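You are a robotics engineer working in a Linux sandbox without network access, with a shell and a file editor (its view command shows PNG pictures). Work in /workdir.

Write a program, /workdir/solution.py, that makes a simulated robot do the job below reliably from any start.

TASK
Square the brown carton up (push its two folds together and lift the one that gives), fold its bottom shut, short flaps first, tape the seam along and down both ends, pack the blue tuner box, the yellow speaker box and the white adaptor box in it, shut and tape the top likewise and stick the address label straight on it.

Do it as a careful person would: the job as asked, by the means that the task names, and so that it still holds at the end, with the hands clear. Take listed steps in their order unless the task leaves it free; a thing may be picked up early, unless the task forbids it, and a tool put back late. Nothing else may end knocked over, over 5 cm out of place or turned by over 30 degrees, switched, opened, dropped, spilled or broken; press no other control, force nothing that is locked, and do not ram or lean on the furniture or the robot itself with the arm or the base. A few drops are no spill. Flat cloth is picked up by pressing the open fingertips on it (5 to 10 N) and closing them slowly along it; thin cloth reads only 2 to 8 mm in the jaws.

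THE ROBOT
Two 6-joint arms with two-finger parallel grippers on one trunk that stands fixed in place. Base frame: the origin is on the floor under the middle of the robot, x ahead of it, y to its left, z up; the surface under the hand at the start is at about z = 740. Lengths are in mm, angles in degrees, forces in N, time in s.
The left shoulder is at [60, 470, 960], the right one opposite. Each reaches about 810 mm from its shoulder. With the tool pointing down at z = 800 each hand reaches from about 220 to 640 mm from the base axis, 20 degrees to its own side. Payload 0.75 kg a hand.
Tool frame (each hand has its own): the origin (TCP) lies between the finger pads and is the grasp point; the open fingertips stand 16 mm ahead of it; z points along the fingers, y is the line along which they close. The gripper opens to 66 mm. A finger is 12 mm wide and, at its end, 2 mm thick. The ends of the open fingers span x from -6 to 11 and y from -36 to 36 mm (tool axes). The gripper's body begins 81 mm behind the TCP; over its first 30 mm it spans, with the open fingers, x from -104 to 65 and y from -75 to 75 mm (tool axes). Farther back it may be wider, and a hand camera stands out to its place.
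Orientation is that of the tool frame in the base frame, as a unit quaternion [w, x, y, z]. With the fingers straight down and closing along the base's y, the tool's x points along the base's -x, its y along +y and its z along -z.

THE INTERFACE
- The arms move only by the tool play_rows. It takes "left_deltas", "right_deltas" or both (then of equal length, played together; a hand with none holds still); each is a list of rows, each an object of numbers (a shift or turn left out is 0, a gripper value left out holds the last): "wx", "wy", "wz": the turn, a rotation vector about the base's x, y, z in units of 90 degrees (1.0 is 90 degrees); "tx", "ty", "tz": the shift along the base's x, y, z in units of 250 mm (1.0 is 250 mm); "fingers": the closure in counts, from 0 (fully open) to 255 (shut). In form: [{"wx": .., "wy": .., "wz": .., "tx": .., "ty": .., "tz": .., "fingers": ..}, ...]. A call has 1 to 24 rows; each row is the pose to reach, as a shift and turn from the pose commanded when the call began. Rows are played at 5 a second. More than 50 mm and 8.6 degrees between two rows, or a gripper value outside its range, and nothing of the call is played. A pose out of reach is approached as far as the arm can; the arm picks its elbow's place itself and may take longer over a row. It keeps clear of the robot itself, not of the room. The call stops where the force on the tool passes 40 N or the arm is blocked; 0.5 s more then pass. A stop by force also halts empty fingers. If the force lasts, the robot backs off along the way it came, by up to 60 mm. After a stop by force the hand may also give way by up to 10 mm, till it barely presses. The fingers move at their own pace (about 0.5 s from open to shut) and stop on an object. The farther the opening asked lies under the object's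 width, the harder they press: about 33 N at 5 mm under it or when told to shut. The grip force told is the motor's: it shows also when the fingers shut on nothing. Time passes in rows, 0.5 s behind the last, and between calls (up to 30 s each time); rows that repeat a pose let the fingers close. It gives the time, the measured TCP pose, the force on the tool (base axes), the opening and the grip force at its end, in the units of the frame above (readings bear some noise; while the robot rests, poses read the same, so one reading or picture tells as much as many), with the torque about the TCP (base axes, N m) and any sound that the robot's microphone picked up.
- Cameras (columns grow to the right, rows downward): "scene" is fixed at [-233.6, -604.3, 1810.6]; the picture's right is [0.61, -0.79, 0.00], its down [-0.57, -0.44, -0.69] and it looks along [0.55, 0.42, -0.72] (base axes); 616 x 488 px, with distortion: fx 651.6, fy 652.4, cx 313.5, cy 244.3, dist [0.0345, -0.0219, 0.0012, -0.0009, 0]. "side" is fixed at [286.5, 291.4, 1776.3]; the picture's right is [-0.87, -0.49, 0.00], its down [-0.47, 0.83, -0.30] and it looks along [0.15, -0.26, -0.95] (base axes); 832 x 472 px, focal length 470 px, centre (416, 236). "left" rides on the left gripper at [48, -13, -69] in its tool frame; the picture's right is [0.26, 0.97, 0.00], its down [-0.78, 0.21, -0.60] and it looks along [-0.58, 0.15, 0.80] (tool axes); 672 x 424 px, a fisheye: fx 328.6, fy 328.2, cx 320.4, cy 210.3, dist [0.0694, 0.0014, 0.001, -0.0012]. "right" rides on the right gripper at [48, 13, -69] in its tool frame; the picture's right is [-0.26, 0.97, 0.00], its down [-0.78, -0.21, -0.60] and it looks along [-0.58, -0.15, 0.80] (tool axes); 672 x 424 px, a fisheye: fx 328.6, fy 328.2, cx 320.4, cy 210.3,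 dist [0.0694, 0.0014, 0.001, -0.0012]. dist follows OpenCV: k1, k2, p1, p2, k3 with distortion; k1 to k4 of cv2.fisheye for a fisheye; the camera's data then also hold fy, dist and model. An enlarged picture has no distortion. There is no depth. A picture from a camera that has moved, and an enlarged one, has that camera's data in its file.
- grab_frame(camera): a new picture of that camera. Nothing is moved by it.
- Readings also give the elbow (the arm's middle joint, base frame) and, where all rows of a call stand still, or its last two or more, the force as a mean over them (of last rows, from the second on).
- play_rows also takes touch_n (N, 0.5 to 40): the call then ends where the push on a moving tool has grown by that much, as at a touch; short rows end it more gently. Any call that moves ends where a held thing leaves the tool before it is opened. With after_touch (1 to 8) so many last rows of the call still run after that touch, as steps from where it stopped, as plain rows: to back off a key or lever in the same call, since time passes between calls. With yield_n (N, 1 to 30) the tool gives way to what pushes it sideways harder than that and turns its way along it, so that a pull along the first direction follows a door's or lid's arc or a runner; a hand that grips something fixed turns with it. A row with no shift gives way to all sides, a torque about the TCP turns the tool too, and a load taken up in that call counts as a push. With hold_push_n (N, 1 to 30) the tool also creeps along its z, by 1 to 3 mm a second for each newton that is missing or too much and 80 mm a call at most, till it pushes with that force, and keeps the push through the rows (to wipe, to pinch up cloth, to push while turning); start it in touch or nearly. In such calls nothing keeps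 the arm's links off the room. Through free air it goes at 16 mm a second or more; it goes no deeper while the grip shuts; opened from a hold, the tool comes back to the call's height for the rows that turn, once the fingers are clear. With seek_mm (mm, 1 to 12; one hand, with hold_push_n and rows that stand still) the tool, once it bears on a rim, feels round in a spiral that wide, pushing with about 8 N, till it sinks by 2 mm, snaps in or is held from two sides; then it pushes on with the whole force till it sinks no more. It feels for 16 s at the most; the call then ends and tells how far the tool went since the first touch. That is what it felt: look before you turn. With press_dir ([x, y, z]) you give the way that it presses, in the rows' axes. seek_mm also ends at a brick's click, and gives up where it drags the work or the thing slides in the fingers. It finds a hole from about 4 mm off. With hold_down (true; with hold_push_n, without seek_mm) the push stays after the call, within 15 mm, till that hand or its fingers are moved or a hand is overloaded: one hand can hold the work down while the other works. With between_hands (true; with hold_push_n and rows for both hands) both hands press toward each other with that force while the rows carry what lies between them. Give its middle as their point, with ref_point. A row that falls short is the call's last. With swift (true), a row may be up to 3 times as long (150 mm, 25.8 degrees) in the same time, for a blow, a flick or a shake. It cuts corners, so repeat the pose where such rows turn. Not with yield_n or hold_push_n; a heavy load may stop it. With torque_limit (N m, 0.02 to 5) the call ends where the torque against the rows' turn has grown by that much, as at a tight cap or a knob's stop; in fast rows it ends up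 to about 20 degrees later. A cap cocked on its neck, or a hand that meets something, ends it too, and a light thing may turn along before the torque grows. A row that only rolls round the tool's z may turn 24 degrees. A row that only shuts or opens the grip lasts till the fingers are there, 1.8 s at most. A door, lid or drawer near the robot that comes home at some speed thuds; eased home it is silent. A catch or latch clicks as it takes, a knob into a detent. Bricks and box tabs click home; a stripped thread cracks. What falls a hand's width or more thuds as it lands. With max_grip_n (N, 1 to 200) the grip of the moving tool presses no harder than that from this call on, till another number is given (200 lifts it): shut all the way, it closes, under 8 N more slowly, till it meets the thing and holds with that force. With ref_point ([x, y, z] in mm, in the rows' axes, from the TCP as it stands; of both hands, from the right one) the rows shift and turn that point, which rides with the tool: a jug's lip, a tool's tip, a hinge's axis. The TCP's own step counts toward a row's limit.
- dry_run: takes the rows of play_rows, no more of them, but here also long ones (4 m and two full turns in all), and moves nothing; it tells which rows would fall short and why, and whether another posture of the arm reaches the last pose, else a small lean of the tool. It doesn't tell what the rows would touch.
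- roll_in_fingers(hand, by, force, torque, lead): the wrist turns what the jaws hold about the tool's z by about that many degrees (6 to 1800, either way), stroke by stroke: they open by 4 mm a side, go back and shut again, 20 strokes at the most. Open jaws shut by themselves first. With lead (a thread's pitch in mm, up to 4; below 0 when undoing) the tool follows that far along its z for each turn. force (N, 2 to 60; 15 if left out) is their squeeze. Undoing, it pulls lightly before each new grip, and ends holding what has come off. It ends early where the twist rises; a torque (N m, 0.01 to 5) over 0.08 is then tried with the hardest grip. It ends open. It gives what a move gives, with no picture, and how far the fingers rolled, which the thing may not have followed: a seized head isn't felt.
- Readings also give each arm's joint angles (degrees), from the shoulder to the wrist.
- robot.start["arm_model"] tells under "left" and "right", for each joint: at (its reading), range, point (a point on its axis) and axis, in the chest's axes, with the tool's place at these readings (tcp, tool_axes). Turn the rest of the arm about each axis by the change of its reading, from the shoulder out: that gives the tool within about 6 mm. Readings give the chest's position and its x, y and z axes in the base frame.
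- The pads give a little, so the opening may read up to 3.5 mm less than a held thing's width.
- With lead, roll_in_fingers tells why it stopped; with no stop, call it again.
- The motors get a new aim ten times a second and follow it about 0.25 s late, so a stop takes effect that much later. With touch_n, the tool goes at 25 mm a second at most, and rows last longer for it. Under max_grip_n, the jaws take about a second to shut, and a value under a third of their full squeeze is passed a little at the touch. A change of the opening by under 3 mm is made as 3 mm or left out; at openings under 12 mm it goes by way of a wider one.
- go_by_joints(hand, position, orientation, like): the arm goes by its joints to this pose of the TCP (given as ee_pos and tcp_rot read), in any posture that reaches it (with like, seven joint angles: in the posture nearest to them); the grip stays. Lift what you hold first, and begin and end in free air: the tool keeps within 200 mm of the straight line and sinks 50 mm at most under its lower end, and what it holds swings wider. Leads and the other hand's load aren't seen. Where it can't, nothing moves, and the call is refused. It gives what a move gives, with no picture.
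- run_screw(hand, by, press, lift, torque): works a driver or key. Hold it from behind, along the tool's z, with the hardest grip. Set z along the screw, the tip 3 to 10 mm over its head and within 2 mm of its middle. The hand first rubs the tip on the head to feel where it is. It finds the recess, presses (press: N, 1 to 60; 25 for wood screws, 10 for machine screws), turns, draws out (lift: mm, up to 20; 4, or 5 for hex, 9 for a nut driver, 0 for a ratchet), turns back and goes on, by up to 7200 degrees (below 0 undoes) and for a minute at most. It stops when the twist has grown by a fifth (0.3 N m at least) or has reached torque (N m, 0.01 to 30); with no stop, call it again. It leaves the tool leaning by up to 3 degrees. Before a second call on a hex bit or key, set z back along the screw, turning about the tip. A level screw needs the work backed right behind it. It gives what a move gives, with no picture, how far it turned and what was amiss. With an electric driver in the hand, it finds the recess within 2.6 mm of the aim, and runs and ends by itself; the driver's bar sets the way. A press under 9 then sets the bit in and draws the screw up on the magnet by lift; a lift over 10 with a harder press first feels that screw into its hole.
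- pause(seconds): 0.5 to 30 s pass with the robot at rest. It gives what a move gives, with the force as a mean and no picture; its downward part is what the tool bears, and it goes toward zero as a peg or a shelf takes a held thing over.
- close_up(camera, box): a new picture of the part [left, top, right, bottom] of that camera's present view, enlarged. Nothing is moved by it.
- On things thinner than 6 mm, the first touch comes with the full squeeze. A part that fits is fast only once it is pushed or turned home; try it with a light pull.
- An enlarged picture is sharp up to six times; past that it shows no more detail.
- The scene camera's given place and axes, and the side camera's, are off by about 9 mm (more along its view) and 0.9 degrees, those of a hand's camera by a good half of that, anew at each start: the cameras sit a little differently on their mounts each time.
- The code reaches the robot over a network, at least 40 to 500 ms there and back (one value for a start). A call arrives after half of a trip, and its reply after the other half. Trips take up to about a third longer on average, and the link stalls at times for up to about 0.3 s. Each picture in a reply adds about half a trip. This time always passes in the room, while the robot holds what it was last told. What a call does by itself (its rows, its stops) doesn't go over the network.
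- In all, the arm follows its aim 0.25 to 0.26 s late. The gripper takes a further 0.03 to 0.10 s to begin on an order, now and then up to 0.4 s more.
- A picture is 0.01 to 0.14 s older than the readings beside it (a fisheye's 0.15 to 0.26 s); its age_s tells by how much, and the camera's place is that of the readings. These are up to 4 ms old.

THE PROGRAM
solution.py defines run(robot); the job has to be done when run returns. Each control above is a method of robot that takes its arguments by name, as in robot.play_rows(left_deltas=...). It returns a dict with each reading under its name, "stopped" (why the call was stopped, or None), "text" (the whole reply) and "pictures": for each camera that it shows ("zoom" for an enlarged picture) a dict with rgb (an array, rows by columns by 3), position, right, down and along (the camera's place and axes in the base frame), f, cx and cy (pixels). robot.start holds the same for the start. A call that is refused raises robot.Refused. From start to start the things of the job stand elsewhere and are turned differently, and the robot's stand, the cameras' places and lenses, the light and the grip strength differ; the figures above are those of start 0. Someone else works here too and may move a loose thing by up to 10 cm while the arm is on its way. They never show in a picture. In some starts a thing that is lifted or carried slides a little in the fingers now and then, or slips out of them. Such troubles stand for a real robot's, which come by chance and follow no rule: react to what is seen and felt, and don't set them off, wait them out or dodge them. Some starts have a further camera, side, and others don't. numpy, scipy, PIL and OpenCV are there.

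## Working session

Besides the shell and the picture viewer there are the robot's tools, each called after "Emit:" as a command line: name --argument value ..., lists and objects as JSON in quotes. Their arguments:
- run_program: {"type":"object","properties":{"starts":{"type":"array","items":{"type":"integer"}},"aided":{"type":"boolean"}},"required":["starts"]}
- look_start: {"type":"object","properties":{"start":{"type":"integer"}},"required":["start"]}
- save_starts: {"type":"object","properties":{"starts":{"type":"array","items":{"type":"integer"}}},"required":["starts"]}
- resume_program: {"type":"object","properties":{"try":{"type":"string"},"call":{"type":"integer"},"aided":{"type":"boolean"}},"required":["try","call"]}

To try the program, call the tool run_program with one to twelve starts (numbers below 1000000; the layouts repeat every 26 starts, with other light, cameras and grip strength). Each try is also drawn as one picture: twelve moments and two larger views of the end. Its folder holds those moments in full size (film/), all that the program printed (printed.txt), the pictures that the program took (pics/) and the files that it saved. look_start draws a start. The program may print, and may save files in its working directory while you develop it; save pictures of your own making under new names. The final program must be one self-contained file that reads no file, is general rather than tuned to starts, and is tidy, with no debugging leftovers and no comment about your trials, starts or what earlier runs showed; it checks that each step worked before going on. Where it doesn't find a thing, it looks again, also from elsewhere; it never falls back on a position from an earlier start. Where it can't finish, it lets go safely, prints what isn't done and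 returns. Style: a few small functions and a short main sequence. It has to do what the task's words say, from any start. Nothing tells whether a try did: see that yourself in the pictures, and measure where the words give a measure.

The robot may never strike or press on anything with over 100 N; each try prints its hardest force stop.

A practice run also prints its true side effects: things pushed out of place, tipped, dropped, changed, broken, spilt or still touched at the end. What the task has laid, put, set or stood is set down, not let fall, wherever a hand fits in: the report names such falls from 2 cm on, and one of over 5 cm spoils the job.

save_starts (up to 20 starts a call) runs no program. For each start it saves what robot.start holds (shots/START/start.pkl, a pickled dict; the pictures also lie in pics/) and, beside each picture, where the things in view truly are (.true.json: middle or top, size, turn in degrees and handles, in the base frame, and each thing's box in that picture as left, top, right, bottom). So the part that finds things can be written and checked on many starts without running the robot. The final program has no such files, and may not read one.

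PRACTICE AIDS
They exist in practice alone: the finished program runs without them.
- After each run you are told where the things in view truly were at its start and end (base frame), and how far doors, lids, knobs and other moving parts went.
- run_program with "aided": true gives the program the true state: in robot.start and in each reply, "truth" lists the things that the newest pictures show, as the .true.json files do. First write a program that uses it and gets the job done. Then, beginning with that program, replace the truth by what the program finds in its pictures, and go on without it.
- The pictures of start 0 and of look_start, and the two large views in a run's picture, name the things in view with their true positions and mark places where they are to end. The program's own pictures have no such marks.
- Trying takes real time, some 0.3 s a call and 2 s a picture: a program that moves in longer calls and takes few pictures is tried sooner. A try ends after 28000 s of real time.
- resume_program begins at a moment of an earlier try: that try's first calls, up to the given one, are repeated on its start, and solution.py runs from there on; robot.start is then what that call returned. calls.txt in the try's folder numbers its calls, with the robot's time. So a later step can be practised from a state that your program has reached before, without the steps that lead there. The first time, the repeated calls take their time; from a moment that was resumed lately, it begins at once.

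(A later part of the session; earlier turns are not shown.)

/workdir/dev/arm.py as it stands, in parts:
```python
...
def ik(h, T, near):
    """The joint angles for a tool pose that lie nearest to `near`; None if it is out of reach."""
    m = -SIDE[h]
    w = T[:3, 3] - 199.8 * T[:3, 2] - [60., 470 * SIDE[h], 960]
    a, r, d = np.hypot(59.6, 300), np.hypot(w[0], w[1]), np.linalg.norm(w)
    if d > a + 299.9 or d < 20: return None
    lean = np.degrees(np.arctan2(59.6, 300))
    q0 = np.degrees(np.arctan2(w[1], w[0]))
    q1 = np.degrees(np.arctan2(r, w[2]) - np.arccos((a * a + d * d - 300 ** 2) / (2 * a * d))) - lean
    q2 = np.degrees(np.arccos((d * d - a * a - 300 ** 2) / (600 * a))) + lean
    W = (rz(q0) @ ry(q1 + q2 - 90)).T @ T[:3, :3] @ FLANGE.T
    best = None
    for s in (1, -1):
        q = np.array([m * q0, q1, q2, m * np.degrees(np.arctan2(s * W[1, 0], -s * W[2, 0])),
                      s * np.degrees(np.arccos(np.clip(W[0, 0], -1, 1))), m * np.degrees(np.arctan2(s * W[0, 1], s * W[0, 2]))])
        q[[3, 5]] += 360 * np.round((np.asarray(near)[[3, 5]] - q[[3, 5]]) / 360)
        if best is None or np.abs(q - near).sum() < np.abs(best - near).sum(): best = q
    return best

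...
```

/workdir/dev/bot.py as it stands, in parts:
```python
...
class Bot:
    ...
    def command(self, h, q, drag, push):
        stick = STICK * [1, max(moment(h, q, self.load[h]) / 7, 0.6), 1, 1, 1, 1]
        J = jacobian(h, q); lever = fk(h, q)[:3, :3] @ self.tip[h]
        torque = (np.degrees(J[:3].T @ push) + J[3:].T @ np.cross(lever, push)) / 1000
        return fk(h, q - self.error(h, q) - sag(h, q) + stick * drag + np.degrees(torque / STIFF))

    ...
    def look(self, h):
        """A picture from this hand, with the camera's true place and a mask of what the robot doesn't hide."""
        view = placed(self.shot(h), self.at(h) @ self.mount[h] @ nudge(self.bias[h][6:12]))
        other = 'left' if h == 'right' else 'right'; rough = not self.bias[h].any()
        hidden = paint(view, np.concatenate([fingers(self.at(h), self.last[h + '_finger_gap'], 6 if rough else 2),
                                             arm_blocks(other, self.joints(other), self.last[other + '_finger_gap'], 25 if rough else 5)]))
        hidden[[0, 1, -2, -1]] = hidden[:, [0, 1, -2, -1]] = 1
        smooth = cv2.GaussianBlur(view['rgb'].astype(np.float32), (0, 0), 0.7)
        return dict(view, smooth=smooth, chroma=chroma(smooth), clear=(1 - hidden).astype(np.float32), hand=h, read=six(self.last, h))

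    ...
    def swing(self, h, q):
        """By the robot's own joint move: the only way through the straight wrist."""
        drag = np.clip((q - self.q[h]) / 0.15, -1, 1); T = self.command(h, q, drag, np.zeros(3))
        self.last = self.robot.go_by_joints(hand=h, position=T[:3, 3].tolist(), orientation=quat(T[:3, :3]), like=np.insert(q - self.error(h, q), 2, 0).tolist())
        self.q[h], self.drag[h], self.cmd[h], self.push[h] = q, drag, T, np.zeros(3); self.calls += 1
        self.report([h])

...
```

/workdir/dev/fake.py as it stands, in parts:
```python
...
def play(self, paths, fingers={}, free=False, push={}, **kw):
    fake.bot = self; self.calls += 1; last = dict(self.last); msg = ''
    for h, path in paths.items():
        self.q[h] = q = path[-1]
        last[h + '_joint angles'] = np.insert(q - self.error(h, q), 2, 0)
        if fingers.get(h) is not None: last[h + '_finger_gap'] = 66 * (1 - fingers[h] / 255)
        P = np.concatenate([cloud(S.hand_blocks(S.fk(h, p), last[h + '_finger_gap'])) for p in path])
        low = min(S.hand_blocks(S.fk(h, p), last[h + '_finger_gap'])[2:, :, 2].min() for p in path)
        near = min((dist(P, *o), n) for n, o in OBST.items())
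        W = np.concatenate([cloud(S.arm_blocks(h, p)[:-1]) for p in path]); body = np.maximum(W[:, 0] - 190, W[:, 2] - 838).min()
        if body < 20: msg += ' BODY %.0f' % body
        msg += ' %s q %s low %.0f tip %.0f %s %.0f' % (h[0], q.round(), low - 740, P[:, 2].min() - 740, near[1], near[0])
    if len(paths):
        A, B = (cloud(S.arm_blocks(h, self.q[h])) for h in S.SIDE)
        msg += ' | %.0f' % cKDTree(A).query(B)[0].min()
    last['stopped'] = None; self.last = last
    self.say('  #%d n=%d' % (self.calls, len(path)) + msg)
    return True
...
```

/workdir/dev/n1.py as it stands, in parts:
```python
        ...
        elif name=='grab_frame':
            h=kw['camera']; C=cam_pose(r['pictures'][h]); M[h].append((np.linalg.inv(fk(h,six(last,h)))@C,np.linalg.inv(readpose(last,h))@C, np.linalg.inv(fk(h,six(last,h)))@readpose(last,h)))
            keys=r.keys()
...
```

View /tmp/m.png

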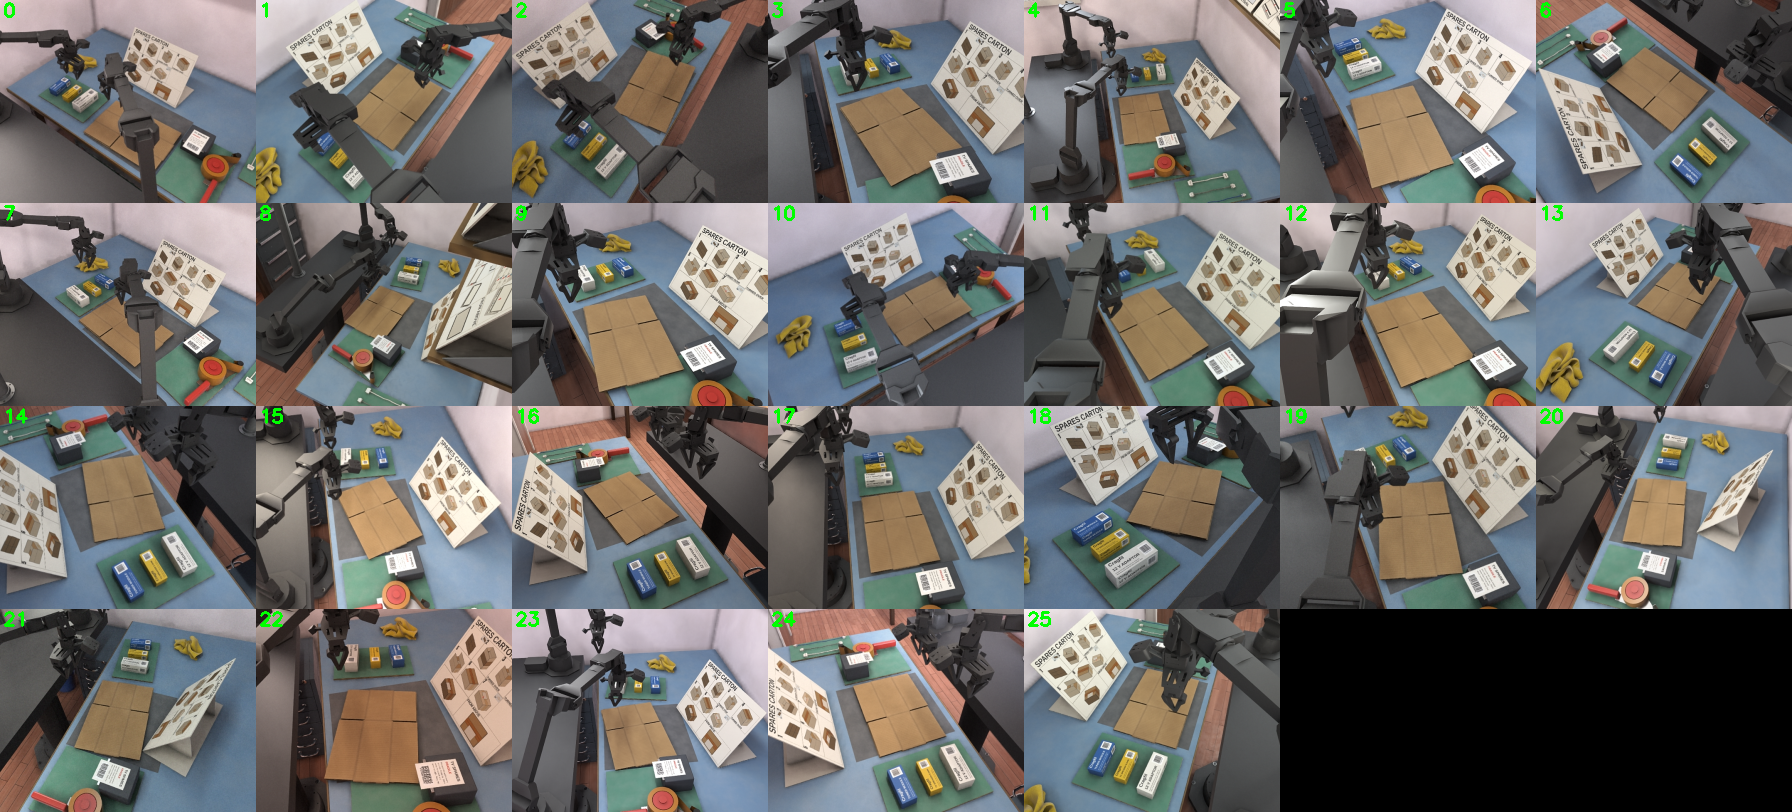

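```bash
mkdir -p /workdir/p && cd /workdir/p && cat > a_geo.py <<'E'
"""Squares up a flat carton, shuts and tapes its bottom, packs three boxes, shuts and tapes its top and labels it.

Lengths are in mm, angles in degrees, forces in N. Poses and frames are 4 x 4 matrices in the base frame.
A solid is an array of blocks, a block is its eight corners.
"""
import itertools

import cv2
import numpy as np
from scipy.optimize import least_squares
from scipy.spatial.transform import Rotation


class Trouble(Exception):
    """A step did not go as it should."""


# ---------------------------------------------------------------- geometry

X, Y, Z = np.eye(3)
NONE = np.zeros(3)
TIP = 17.0
CUBE = np.array(list(itertools.product((-0.5, 0.5), repeat=3)))
inv = np.linalg.inv
norm = np.linalg.norm


def cos(angle):
    return np.cos(np.radians(angle))


def sin(angle):
    return np.sin(np.radians(angle))


def bearing(x, y):
    return np.degrees(np.arctan2(y, x))


def wrap(angle, period=360):
    return (angle + period / 2) % period - period / 2


def unit(v):
    return np.asarray(v, float) / norm(v)


def pose(place, axes=np.eye(3)):
    T = np.eye(4)
    T[:3, :3], T[:3, 3] = axes, place
    return T


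def shift(x=0.0, y=0.0, z=0.0):
    return pose([x, y, z])


def rx(angle):
    c, s = cos(angle), sin(angle)
    return np.array([[1, 0, 0, 0], [0, c, -s, 0], [0, s, c, 0], [0, 0, 0, 1]])


def ry(angle):
    c, s = cos(angle), sin(angle)
    return np.array([[c, 0, s, 0], [0, 1, 0, 0], [-s, 0, c, 0], [0, 0, 0, 1]])


def rz(angle):
    c, s = cos(angle), sin(angle)
    return np.array([[c, -s, 0, 0], [s, c, 0, 0], [0, 0, 1, 0], [0, 0, 0, 1]])


def level(x, y, z, yaw=0.0):
    return shift(x, y, z) @ rz(yaw)


def yaw_of(T):
    """The turn about the vertical of a frame whose y lies level."""
    return bearing(T[1, 1], -T[0, 1])


def put(T, points):
    return np.asarray(points, float) @ T[:3, :3].T + T[:3, 3]


def up(T, height):
    return shift(z=height) @ T


def back(T, distance):
    return T @ shift(z=-distance)


def about(point, turn):
    return pose(point) @ turn @ pose(-np.asarray(point, float))


def twist(step):
    """A shift and a rotation vector as a matrix."""
    return pose(step[:3], Rotation.from_rotvec(np.radians(step[3:6])).as_matrix())


def between(A, B):
    """The shift and the rotation vector, in base axes, that lead from one pose to another."""
    return np.r_[B[:3, 3] - A[:3, 3], np.degrees(Rotation.from_matrix(B[:3, :3] @ A[:3, :3].T).as_rotvec())]


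def moved(T, step):
    return pose(T[:3, 3] + step[:3], twist(step)[:3, :3] @ T[:3, :3])


def blend(A, B, share):
    return moved(A, share * between(A, B))


def apart(A, B):
    step = between(A, B)
    return norm(step[:3]), norm(step[3:])


def hand(tip, heading=0.0, lean=0.0, roll=0.0):
    """The tool pose with the fingertips at `tip`, pointing down but for `lean` toward `heading`.
    Without roll the fingers close across the heading and the camera trails."""
    return pose(tip) @ rz(heading) @ ry(180 - lean) @ rz(roll) @ shift(z=-TIP)


def block(centre, size):
    return CUBE * size + centre


def box_frames(solid):
    """Middle, axes and half sizes of each block."""
    edges = solid[:, [4, 2, 1]] - solid[:, :1]
    sizes = norm(edges, axis=2)
    return solid.mean(1), edges / sizes[..., None], sizes / 2


def distance(points, solid):
    """From each point to the nearest block."""
    middle, axes, half = box_frames(solid)
    beyond = np.abs((points - middle[:, None]) @ axes.transpose(0, 2, 1)) - half[:, None]
    return (norm(np.maximum(beyond, 0), axis=2) + np.minimum(beyond.max(2), 0)).min(0)


def first_hit(eye, rays, solid):
    """How far, in its own length, each ray gets before it meets a block."""
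    middle, axes, half = box_frames(solid)
    origin = (eye - middle)[:, None] @ axes.transpose(0, 2, 1)
    way = rays @ axes.transpose(0, 2, 1) + 1e-12
    a, b = (-half[:, None] - origin) / way, (half[:, None] - origin) / way
    enter, leave = np.minimum(a, b).max(2), np.maximum(a, b).min(2)
    return np.where((enter < leave) & (leave > 0), enter, np.inf).min(0)
E
cat > b_arm.py <<'E'
from a_geo import *


# ---------------------------------------------------------------- one arm

LIMITS = np.array([[-174, -103, 3, -174, -104, -174], [174, 69, 177, 174, 125, 174]], float)
UPPER_ARM, FOREARM, HAND = np.array([59.6, 0, 300]), 300.0, 199.8
PARK = np.array([0, -20, 105, 0, 80, 0.0])
OPEN = 66.0
SAG = np.array([0, 0.173, 0.09, 0.40, 0.186, 0])
STICTION = np.array([0.153, 0.443, 0.45, 0.12, 0.21, 0.146])
STIFFNESS = np.array([135, 320, 330, 140, 300, 20])
HAND_BALLS = np.array([[0, 52, -85, 28], [0, -52, -85, 28], [0, 0, -85, 28], [0, 0, -120, 32], [-82, 0, -118, 40],
                       [50, 0, -76, 24], [0, 0, -165, 42], [0, 0, -205, 45]], float)


class Arm:
    """Kinematics of one arm, and the command that takes its soft joints where they are wanted.
    Joint angles are the true ones: the readings plus the offsets that the survey finds."""

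    def __init__(self, name, start):
        self.name, self.side = name, 1 if name == 'left' else -1
        self.shoulder = np.array([60, 470 * self.side, 960.0])
        self.offset = np.zeros(6)
        self.tip, self.load, self.held = TIP * Z, 0.0, np.zeros((0, 4))
        self.read(start)
        self.give_in()
        self.command = self.aim(self.q)
        self.mount = inv(self.fk(self.q)) @ camera_pose(start['pictures'][name])

    def read(self, reply):
        self.reading = np.delete(np.array(reply[self.name + '_joint angles'], float), 2)
        self.gap = reply[self.name + '_finger_gap']

    def give_in(self):
        """After a stop the robot holds the arm where it has got to."""
        self.q = self.reading + self.offset
        self.command = self.fk(self.reading)
        self.drag, self.push, self.checks = np.zeros(6), NONE, 0

    def chain(self, q):
        """A point on each joint's axis, the axes and the tool pose."""
        m = -self.side
        waist = pose(self.shoulder) @ rz(m * q[0])
        elbow = waist @ ry(q[1]) @ pose(UPPER_ARM) @ ry(q[2] - 90)
        wrist = elbow @ shift(FOREARM) @ rx(m * q[3])
        flange = wrist @ ry(q[4])
        frames = np.array([waist, waist, elbow, wrist, wrist, flange])
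        axes = frames[range(6), :3, [2, 1, 1, 0, 1, 0]] * np.array([[m], [1], [1], [m], [1], [m]])
        return frames[:, :3, 3], axes, flange @ rx(m * q[5]) @ shift(HAND) @ ry(90)

    def fk(self, q):
        return self.chain(q)[2]

    def ik(self, T, near):
        """The joint angles for a tool pose that lie nearest to `near`; None if it is out of reach."""
        m, upper, bend = -self.side, norm(UPPER_ARM), bearing(UPPER_ARM[2], UPPER_ARM[0])
        w = T[:3, 3] - HAND * T[:3, 2] - self.shoulder
        d = norm(w)
        if not 60 < d < upper + FOREARM - 0.5:
            return None
        waist = bearing(w[0], w[1])
        lift = bearing(w[2], norm(w[:2])) - np.degrees(np.arccos((upper ** 2 + d * d - FOREARM ** 2) / (2 * upper * d))) - bend
        elbow = np.degrees(np.arccos((d * d - upper ** 2 - FOREARM ** 2) / (2 * upper * FOREARM))) + bend
        W = (rz(waist) @ ry(lift + elbow - 90)).T[:3, :3] @ (T @ ry(-90))[:3, :3]
        options = np.array([[m * waist, lift, elbow, m * bearing(-s * W[2, 0], s * W[1, 0]),
                             s * bearing(W[0, 0], norm(W[0, 1:])), m * bearing(s * W[0, 2], s * W[0, 1])] for s in (1, -1)])
        options = near + wrap(options - near)
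        return options[np.abs(options - near).sum(1).argmin()]

    def line(self, q, goal, rows):
        """Joint angles along a straight line to a pose, or along a line in joint space; None if a limit is met."""
        if goal.ndim == 1:
            return list(np.linspace(q, goal, rows + 1)[1:])
        start, path = self.fk(q), []
        for i in range(rows):
            q = self.ik(blend(start, goal, (i + 1) / rows), q)
            if q is None or (q < LIMITS[0]).any() or (q > LIMITS[1]).any():
                return None
            path.append(q)
        return path

    def posture(self, poses, bend=1):
        """Joint angles at the first pose from which the others can be followed, the wrist bent this way all along."""
        start = self.ik(poses[0], np.array([0, 0, 90, 0, 90, 0.0]))
        if start is None:
            return None
        if start[4] * bend < 0:
            start = start * [1, 1, 1, 1, -1, 1] + [0, 0, 0, 180, 0, 180]
        q = start = wrap(start)
        for T in poses:
            far, angle = apart(self.fk(q), T)
            path = self.line(q, T, int(max(far / 40, angle / 10)) + 1)
            if path is None or min(p[4] * bend for p in path) < 6:
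                return None
            q = path[-1]
        return start

    def torques(self, q):
        """What the arm's weight, its load and the wanted push put on each joint, in N m."""
        points, axes, tool = self.chain(q)

        def of(place, force):
            return (axes * np.cross(place - points, force)).sum(1) / 1000
        down = -9.81 * Z
        weight = (of(0.25 * points[1] + 0.75 * points[2], 0.79 * down) * [1, 1, 0, 0, 0, 0]
                  + of(0.38 * points[2] + 0.62 * points[3], 0.73 * down) * [1, 1, 1, 0, 0, 0] + of(put(tool, -75 * Z), 0.955 * down))
        return weight, of(tool[:3, 3], self.load * down), of(put(tool, self.tip), self.push)

    def aim(self, q):
        """The pose to command so that the joints come to rest at q."""
        weight, load, push = self.torques(q)
        friction = (STICTION + [0, 0.087 * abs(weight[1] + load[1]), 0, 0, 0, 0]) * self.drag
        return self.fk(q - self.offset - SAG * weight + friction + np.degrees((push - load) / STIFFNESS))

    def rows(self, path, pushes, gap):
        """The rows for one call along these joint angles."""
        origin, rows = self.command, []
        for q, self.push in zip(path, pushes):
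            self.drag, self.q = np.clip(self.drag + (q - self.q) / 0.15, -1, 1), q
            goal = self.aim(q)
            far, angle = apart(self.command, goal)
            self.command = blend(self.command, goal, 1 / max(1, far / 49.5, angle / 8.5))
            step = between(origin, self.command) / [250, 250, 250, 90, 90, 90]
            rows.append(dict(zip(('tx', 'ty', 'tz', 'wx', 'wy', 'wz'), step.tolist())))
            if gap is not None:
                rows[-1]['fingers'] = round(255 * (1 - gap / OPEN))
        return rows

    def check_command(self):
        """In free air, what the arm misses its goal by is mostly an error in the command that it is thought to hold."""
        self.checks += 1
        self.command = moved(self.command, between(self.fk(self.q - self.offset), self.fk(self.reading)) * max(1 / self.checks, 0.25))

    def at(self):
        return self.fk(self.reading + self.offset)

    def goal(self):
        return self.fk(self.q)

    def balls(self, q):
        """Spheres (x, y, z, radius) that cover the forearm, the hand and what it holds."""
        points, _, tool = self.chain(q)
        fingers = [[0, s * (self.gap / 2 + y), z, r] for s in (1, -1) for y, z, r in ((1, 11, 7), (7, -12, 15), (13, -45, 27))]
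        local = np.vstack([fingers, HAND_BALLS, self.held])
        forearm = np.linspace(points[2], points[3], 6)[:-1]
        return np.vstack([np.c_[put(tool, local[:, :3]), local[:, 3]], np.c_[forearm, [45] * 5]])

    def to(self, *goals, gap=None, push=None):
        """An order for Bot.move: poses or joint angles to pass, the fingers' gap, and the force to end with."""
        return self, goals, gap, push


def camera_pose(picture):
    u, _, v = np.linalg.svd(np.column_stack([picture['right'], picture['down'], picture['along']]))
    return pose(picture['position'], u @ v)
E
cd /workdir/p && python3 - <<'E'
import sys; sys.path.insert(0,'../dev')
import pickle, numpy as np, time
import b_arm as B, arm as O
st=pickle.load(open('../shots/0/start.pkl','rb'))
for h in ('left','right'):
    a=B.Arm(h,st); rng=np.random.default_rng(0)
    for i in range(200):
        q=rng.uniform([-100,-60,30,-170,-100,-170],[100,60,150,170,120,170])
        assert np.abs(a.fk(q)-O.fk(h,q)).max()<1e-9
        r=a.ik(a.fk(q),q+3)
        if r is not None and np.abs(r-q).max()>1e-6: print(q,r)
    print(a.command[:3,3],a.at()[:3,3],a.mount.round(2), a.torques(a.q))
t=time.time(); [a.aim(a.q) for i in range(100)]; print((time.time()-t)/100)
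t=time.time(); [a.ik(a.command,a.q) for i in range(100)]; print((time.time()-t)/100)
E
```

```text
[  27.4  -27.6   34.9 -164.4   78.9  140.3] [207.4 -18.3  34.9  18.6  56.  132.8]
[-19.1 -36.2  40.9  27.3 -34.3  58.5] [160.9 -15.7  40.9 -94.7 -15.   -3.6]
[ 77.6 -32.9  44.9 -72.   28.9  18.4] [ 257.6  -23.    44.9 -216.9   50.1  -25.5]
[  72.1  -30.3   46.9   57.8   57.2 -113.2] [252.1 -27.5  46.9 226.3  80.  -82.8]
[  14.1  -48.7   77.  -144.9    4.8  -24.3] [ 194.1  -38.7   77.  -183.1   62.6 -167.9]
[ 49.6 -49.6  81.1 -35.1 -55.5 148.9] [229.6 -42.   81.1  56.8 -34.5 255.7]
[-81.  -59.4  68.8 166.9 -41.8 112.4] [ 99.  -20.   68.8  -8.8 -99.  101.2]
[-71.4 -58.4  82.1  89.1  35.1 -59.8] [108.6 -34.2  82.1 216.4  75.5  18.7]
[  90.   -56.3   37.9 -160.5   46.5  -95.1] [ 270.     7.4   37.9 -320.9   22.5 -118.3]
[ 51.8 -51.   75.5 -58.9  25.5  52. ] [ 231.8  -35.1   75.5 -202.    79.6   -0. ]
[  19.9  -56.6   70.8 -169.9    6.2   36.7] [ 199.9  -24.8   70.8 -181.3   54.1 -132.5]
[ -90.1  -28.    37.9 -155.9   21.6 -107.5] [  89.9  -20.9   37.9 -230.9   11.2 -214.5]
[ 20.  -42.3  73.9 122.1   3.  -55.5] [200.  -42.2  73.9 182.9  61.8  65.3]
[  60.2  -30.7   37.4   34.6  -67.8 -152. ] [ 240.2  -17.6   37.4 -134.4  -47.4 -172.1]
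[  81.3  -58.4  102.4 -136.9   92.   156.5] [261.3 -54.2 102.4 -90.4 -43.1 245.1]
[  82.5  -41.6   61.2   49.8   64.6 -152.9] [ 262.5  -30.3   61.2  224.5  100.2 -116.1]
[ 371.1  192.8 1027.2] [ 371.   192.9 1016.7] [[  0.3  -0.8  -0.6  49.1]
 [  1.    0.2   0.1 -12.4]
 [  0.   -0.6   0.8 -69.1]
 [  0.    0.    0.    1. ]] (array([ 0. ,  6.8,  4.1,  0. , -0. , -0. ]), array([0., 0., 0., 0., 0., 0.]), array([0., 0., 0., 0., 0., 0.]))
[  27.4  -27.6   34.9 -164.4   78.9  140.3] [207.4 -18.3  34.9  18.6  56.  132.8]
[-19.1 -36.2  40.9  27.3 -34.3  58.5] [160.9 -15.7  40.9 -94.7 -15.   -3.6]
[ 77.6 -32.9  44.9 -72.   28.9  18.4] [ 257.6  -23.    44.9 -216.9   50.1  -25.5]
[  72.1  -30.3   46.9   57.8   57.2 -113.2] [252.1 -27.5  46.9 226.3  80.  -82.8]
[  14.1  -48.7   77.  -144.9    4.8  -24.3] [ 194.1  -38.7   77.  -183.1   62.6 -167.9]
[ 49.6 -49.6  81.1 -35.1 -55.5 148.9] [229.6 -42.   81.1  56.8 -34.5 255.7]
[-81.  -59.4  68.8 166.9 -41.8 112.4] [ 99.  -20.   68.8  -8.8 -99.  101.2]
[-71.4 -58.4  82.1  89.1  35.1 -59.8] [108.6 -34.2  82.1 216.4  75.5  18.7]
[  90.   -56.3   37.9 -160.5   46.5  -95.1] [ 270.     7.4   37.9 -320.9   22.5 -118.3]
[ 51.8 -51.   75.5 -58.9  25.5  52. ] [ 231.8  -35.1   75.5 -202.    79.6   -0. ]
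[  19.9  -56.6   70.8 -169.9    6.2   36.7] [ 199.9  -24.8   70.8 -181.3   54.1 -132.5]
[ -90.1  -28.    37.9 -155.9   21.6 -107.5] [  89.9  -20.9   37.9 -230.9   11.2 -214.5]
[ 20.  -42.3  73.9 122.1   3.  -55.5] [200.  -42.2  73.9 182.9  61.8  65.3]
[  60.2  -30.7   37.4   34.6  -67.8 -152. ] [ 240.2  -17.6   37.4 -134.4  -47.4 -172.1]
[  81.3  -58.4  102.4 -136.9   92.   156.5] [261.3 -54.2 102.4 -90.4 -43.1 245.1]
[  82.5  -41.6   61.2   49.8   64.6 -152.9] [ 262.5  -30.3   61.2  224.5  100.2 -116.1]
[ 342.2  -90.9 1053.9] [ 342.8  -90.  1040.5] [[ -0.3  -0.8  -0.6  48.2]
 [  1.   -0.2  -0.1  13.9]
 [ -0.   -0.6   0.8 -69.4]
 [  0.    0.    0.    1. ]] (array([ 0. ,  8.1,  4.1, -0. , -0. , -0. ]), array([0., 0., 0., 0., 0., 0.]), array([0., 0., 0., 0., 0., 0.]))
0.00019760608673095704
4.667520523071289e-05
```

```bash
cd /workdir && grep -ho "\['[^]]*\]$" runs/04[2-9]*/log.txt runs/05*/log.txt | sed 's/[0-9][0-9.]*/N/g' | sort | uniq -c | sort -rn | head -20; grep -ho "\] [a-z][^\[]*t6" runs/0[2-5]*/log.txt | sed 's/[0-9][0-9.]*/N/g' | sort | uniq -c | sort -rn | head; python3 - <<'E'
import pickle
L=pickle.load(open('/workdir/runs/054_start0/calls.pkl','rb'))
print(L[1][2].keys()); print(L[1][2]['text']); print(L[3][2].keys()); print(L[3][2]['text'][:600])
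E
grep -n "heard" runs/042_start7/log.txt | cut -c1-20,150-330; cat runs/042_start7/log.txt | grep -i "ROLLER\|OTHER" | cut -c1-260
```

```text
      9 ['heard: rip']
      5 ['stopped in row N (left hand): the force on the tool passed its limit at N N (the readings are from after the stop); the commanded pose is now the measured one']
      3 ['heard: rip, rip']
      2 ['stopped in row N (right hand): the force on the tool passed its limit at N N (the readings are from after the stop); the commanded pose is now the measured one']
      1 ['stopped in row N (right hand): the held thing left the tool; the commanded pose is now the measured one']
      1 ['stopped in row N (right hand): the arm was blocked (hand on the other arm); the commanded pose is now the measured one']
      1 ['heard: snap, rip, rip']
      1 ['heard: snap']
      1 ['heard: snap', 'stopped in row N (left hand): the force on the tool passed its limit at N N (the readings are from after the stop); the commanded pose is now the measured one']
      1 ['heard: rip, snap, rip']
      1 ['heard: rip, rip, snap']
      1 ['heard: rip, rip, rip']
      5 ] stopped in row N (left hand): the force on the tool passed its limit at N N (the readings tN
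      1 ] stopped in row N (right hand): the held thing left the tool; the commanded pose is now the tN
      1 ] stopped in row N (right hand): the force on the tool passed its limit at N N (the reading tN
      1 ] stopped in row N (right hand): the force on the tool passed its limit at N N (the readin tN
      1 ] stopped in row N (right hand): the arm was blocked (hand on the other arm); the commanded  tN
      1 ] stopped in row N (left hand): the force on the tool passed its limit at N N (the reading tN
dict_keys(['stopped', 'text', 'time', 'left_ee_pos', 'left_tcp_rot', 'left_force', 'left_ft_torque', 'left_finger_gap', 'left_grip_force', 'left_joint angles', 'left_elbow', 'right_ee_pos', 'right_tcp_rot', 'right_force', 'right_ft_torque', 'right_finger_gap', 'right_grip_force', 'right_joint angles', 'right_elbow', "left joints allow a turn about the tool's z of", "right joints allow a turn about the tool's z of", 'chest position', 'chest axes', 'truth', 'pictures'])
time: 2.5
left_ee_pos: [242.4, 312.2, 1065.5]
left_tcp_rot: [0.049, 0.187, 0.952, -0.236]
left_force: [6.1, -3.2, 5.8]
left_ft_torque: [0.14, 0.17, -0.08]
left_finger_gap: 66.1
left_grip_force: 0.0
left_joint angles: [19.6, -31.8, 0.0, 122.6, 26.4, 80.0, -5.2]
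left_elbow: [-41.1, 505.9, 1245.7]
right_ee_pos: [243.3, -313.5, 1062.5]
right_tcp_rot: [0.046, -0.19, 0.953, 0.233]
right_force: [6.1, 2.8, 3.3]
right_ft_torque: [-0.13, 0.21, 0.11]
right_finger_gap: 66.1
right_grip_force: 0.0
right_joint angles: [19.3, -31.5, 0.0, 122.9, 26.3, 80.0, -5.9]
right_elbow: [-40.0, -505.1, 1247.0]
left joints allow a turn about the tool's z of: [170.0, -180.0]
right joints allow a turn about the tool's z of: [180.0, -160.0]
chest position: [0.0, 0.1, 960.2]
chest axes: [[1.0, 0.0, 0.0], [0.0, 1.0, 0.0], [0.0, 0.0, 1.0]]
dict_keys(['stopped', 'text', 'taken', 'truth', 'pictures'])
taken
3:  #201 t=391 r [ 5ht joints allow a turn about the tool's z of: [130.0, -210.0]", 'heard: rip', 'stops so far: 1, the hardest at 40 N']
6:  #203 t=395 r [ 5ht joints allow a turn about the tool's z of: [130.0, -220.0]", 'heard: rip', 'stops so far: 1, the hardest at 40 N']
13:  #208 t=403 r [ joints allow a turn about the tool's z of: [150.0, -190.0]", 'heard: rip', 'stops so far: 1, the hardest at 40 N']
14:  #209 t=405 r [ ht joints allow a turn about the tool's z of: [160.0, -190.0]", 'heard: rip', 'stops so far: 1, the hardest at 40 N']
17:  #211 t=408 r [ joints allow a turn about the tool's z of: [180.0, -170.0]", 'heard: rip, rip', 'stops so far: 1, the hardest at 40 N']
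24:  #216 t=421 r [ joints allow a turn about the tool's z of: [210.0, -140.0]", 'heard: rip, rip, rip', 'stops so far: 1, the hardest at 40 N']
36:  #224 t=437 r [ right joints allow a turn about the tool's z of: [280.0, -70.0]", 'heard: rip, rip', 'stops so far: 1, the hardest at 40 N']
39:  #226 t=441 r [ ht joints allow a turn about the tool's z of: [250.0, -90.0]", 'heard: snap', 'stops so far: 1, the hardest at 40 N']
   ROLLER y -139 up -56 side 6 beta 93 droop -6.4 twist -14.3 
   ROLLER y -138 up -10 side 9 beta 95 droop -5.9 twist -18.2 
   ROLLER y -121 up 16 side 11 beta 90 droop -5.3 twist -0.9 
   ROLLER y -91 up 10 side 6 beta 91 droop -6.1 twist 0.0 
   ROLLER y -8 up 11 side 3 beta 90 droop -6.3 twist -0.2 
   ROLLER y 130 up 2 side -9 beta 88 droop -9.4 twist 1.6 
   ROLLER y 147 up 4 side -6 beta 78 droop -8.4 twist 1.2 
   ROLLER y 132 up -7 side -6 beta 41 droop -8.3 twist 0.4 
   ROLLER y 133 up -16 side -3 beta 46 droop -7.9 twist 13.5 
   ROLLER y 132 up -62 side -1 beta 45 droop -6.5 twist 17.7 
   ROLLER y 143 up -55 side 3 beta 64 droop -7.1 twist 18.1 
```

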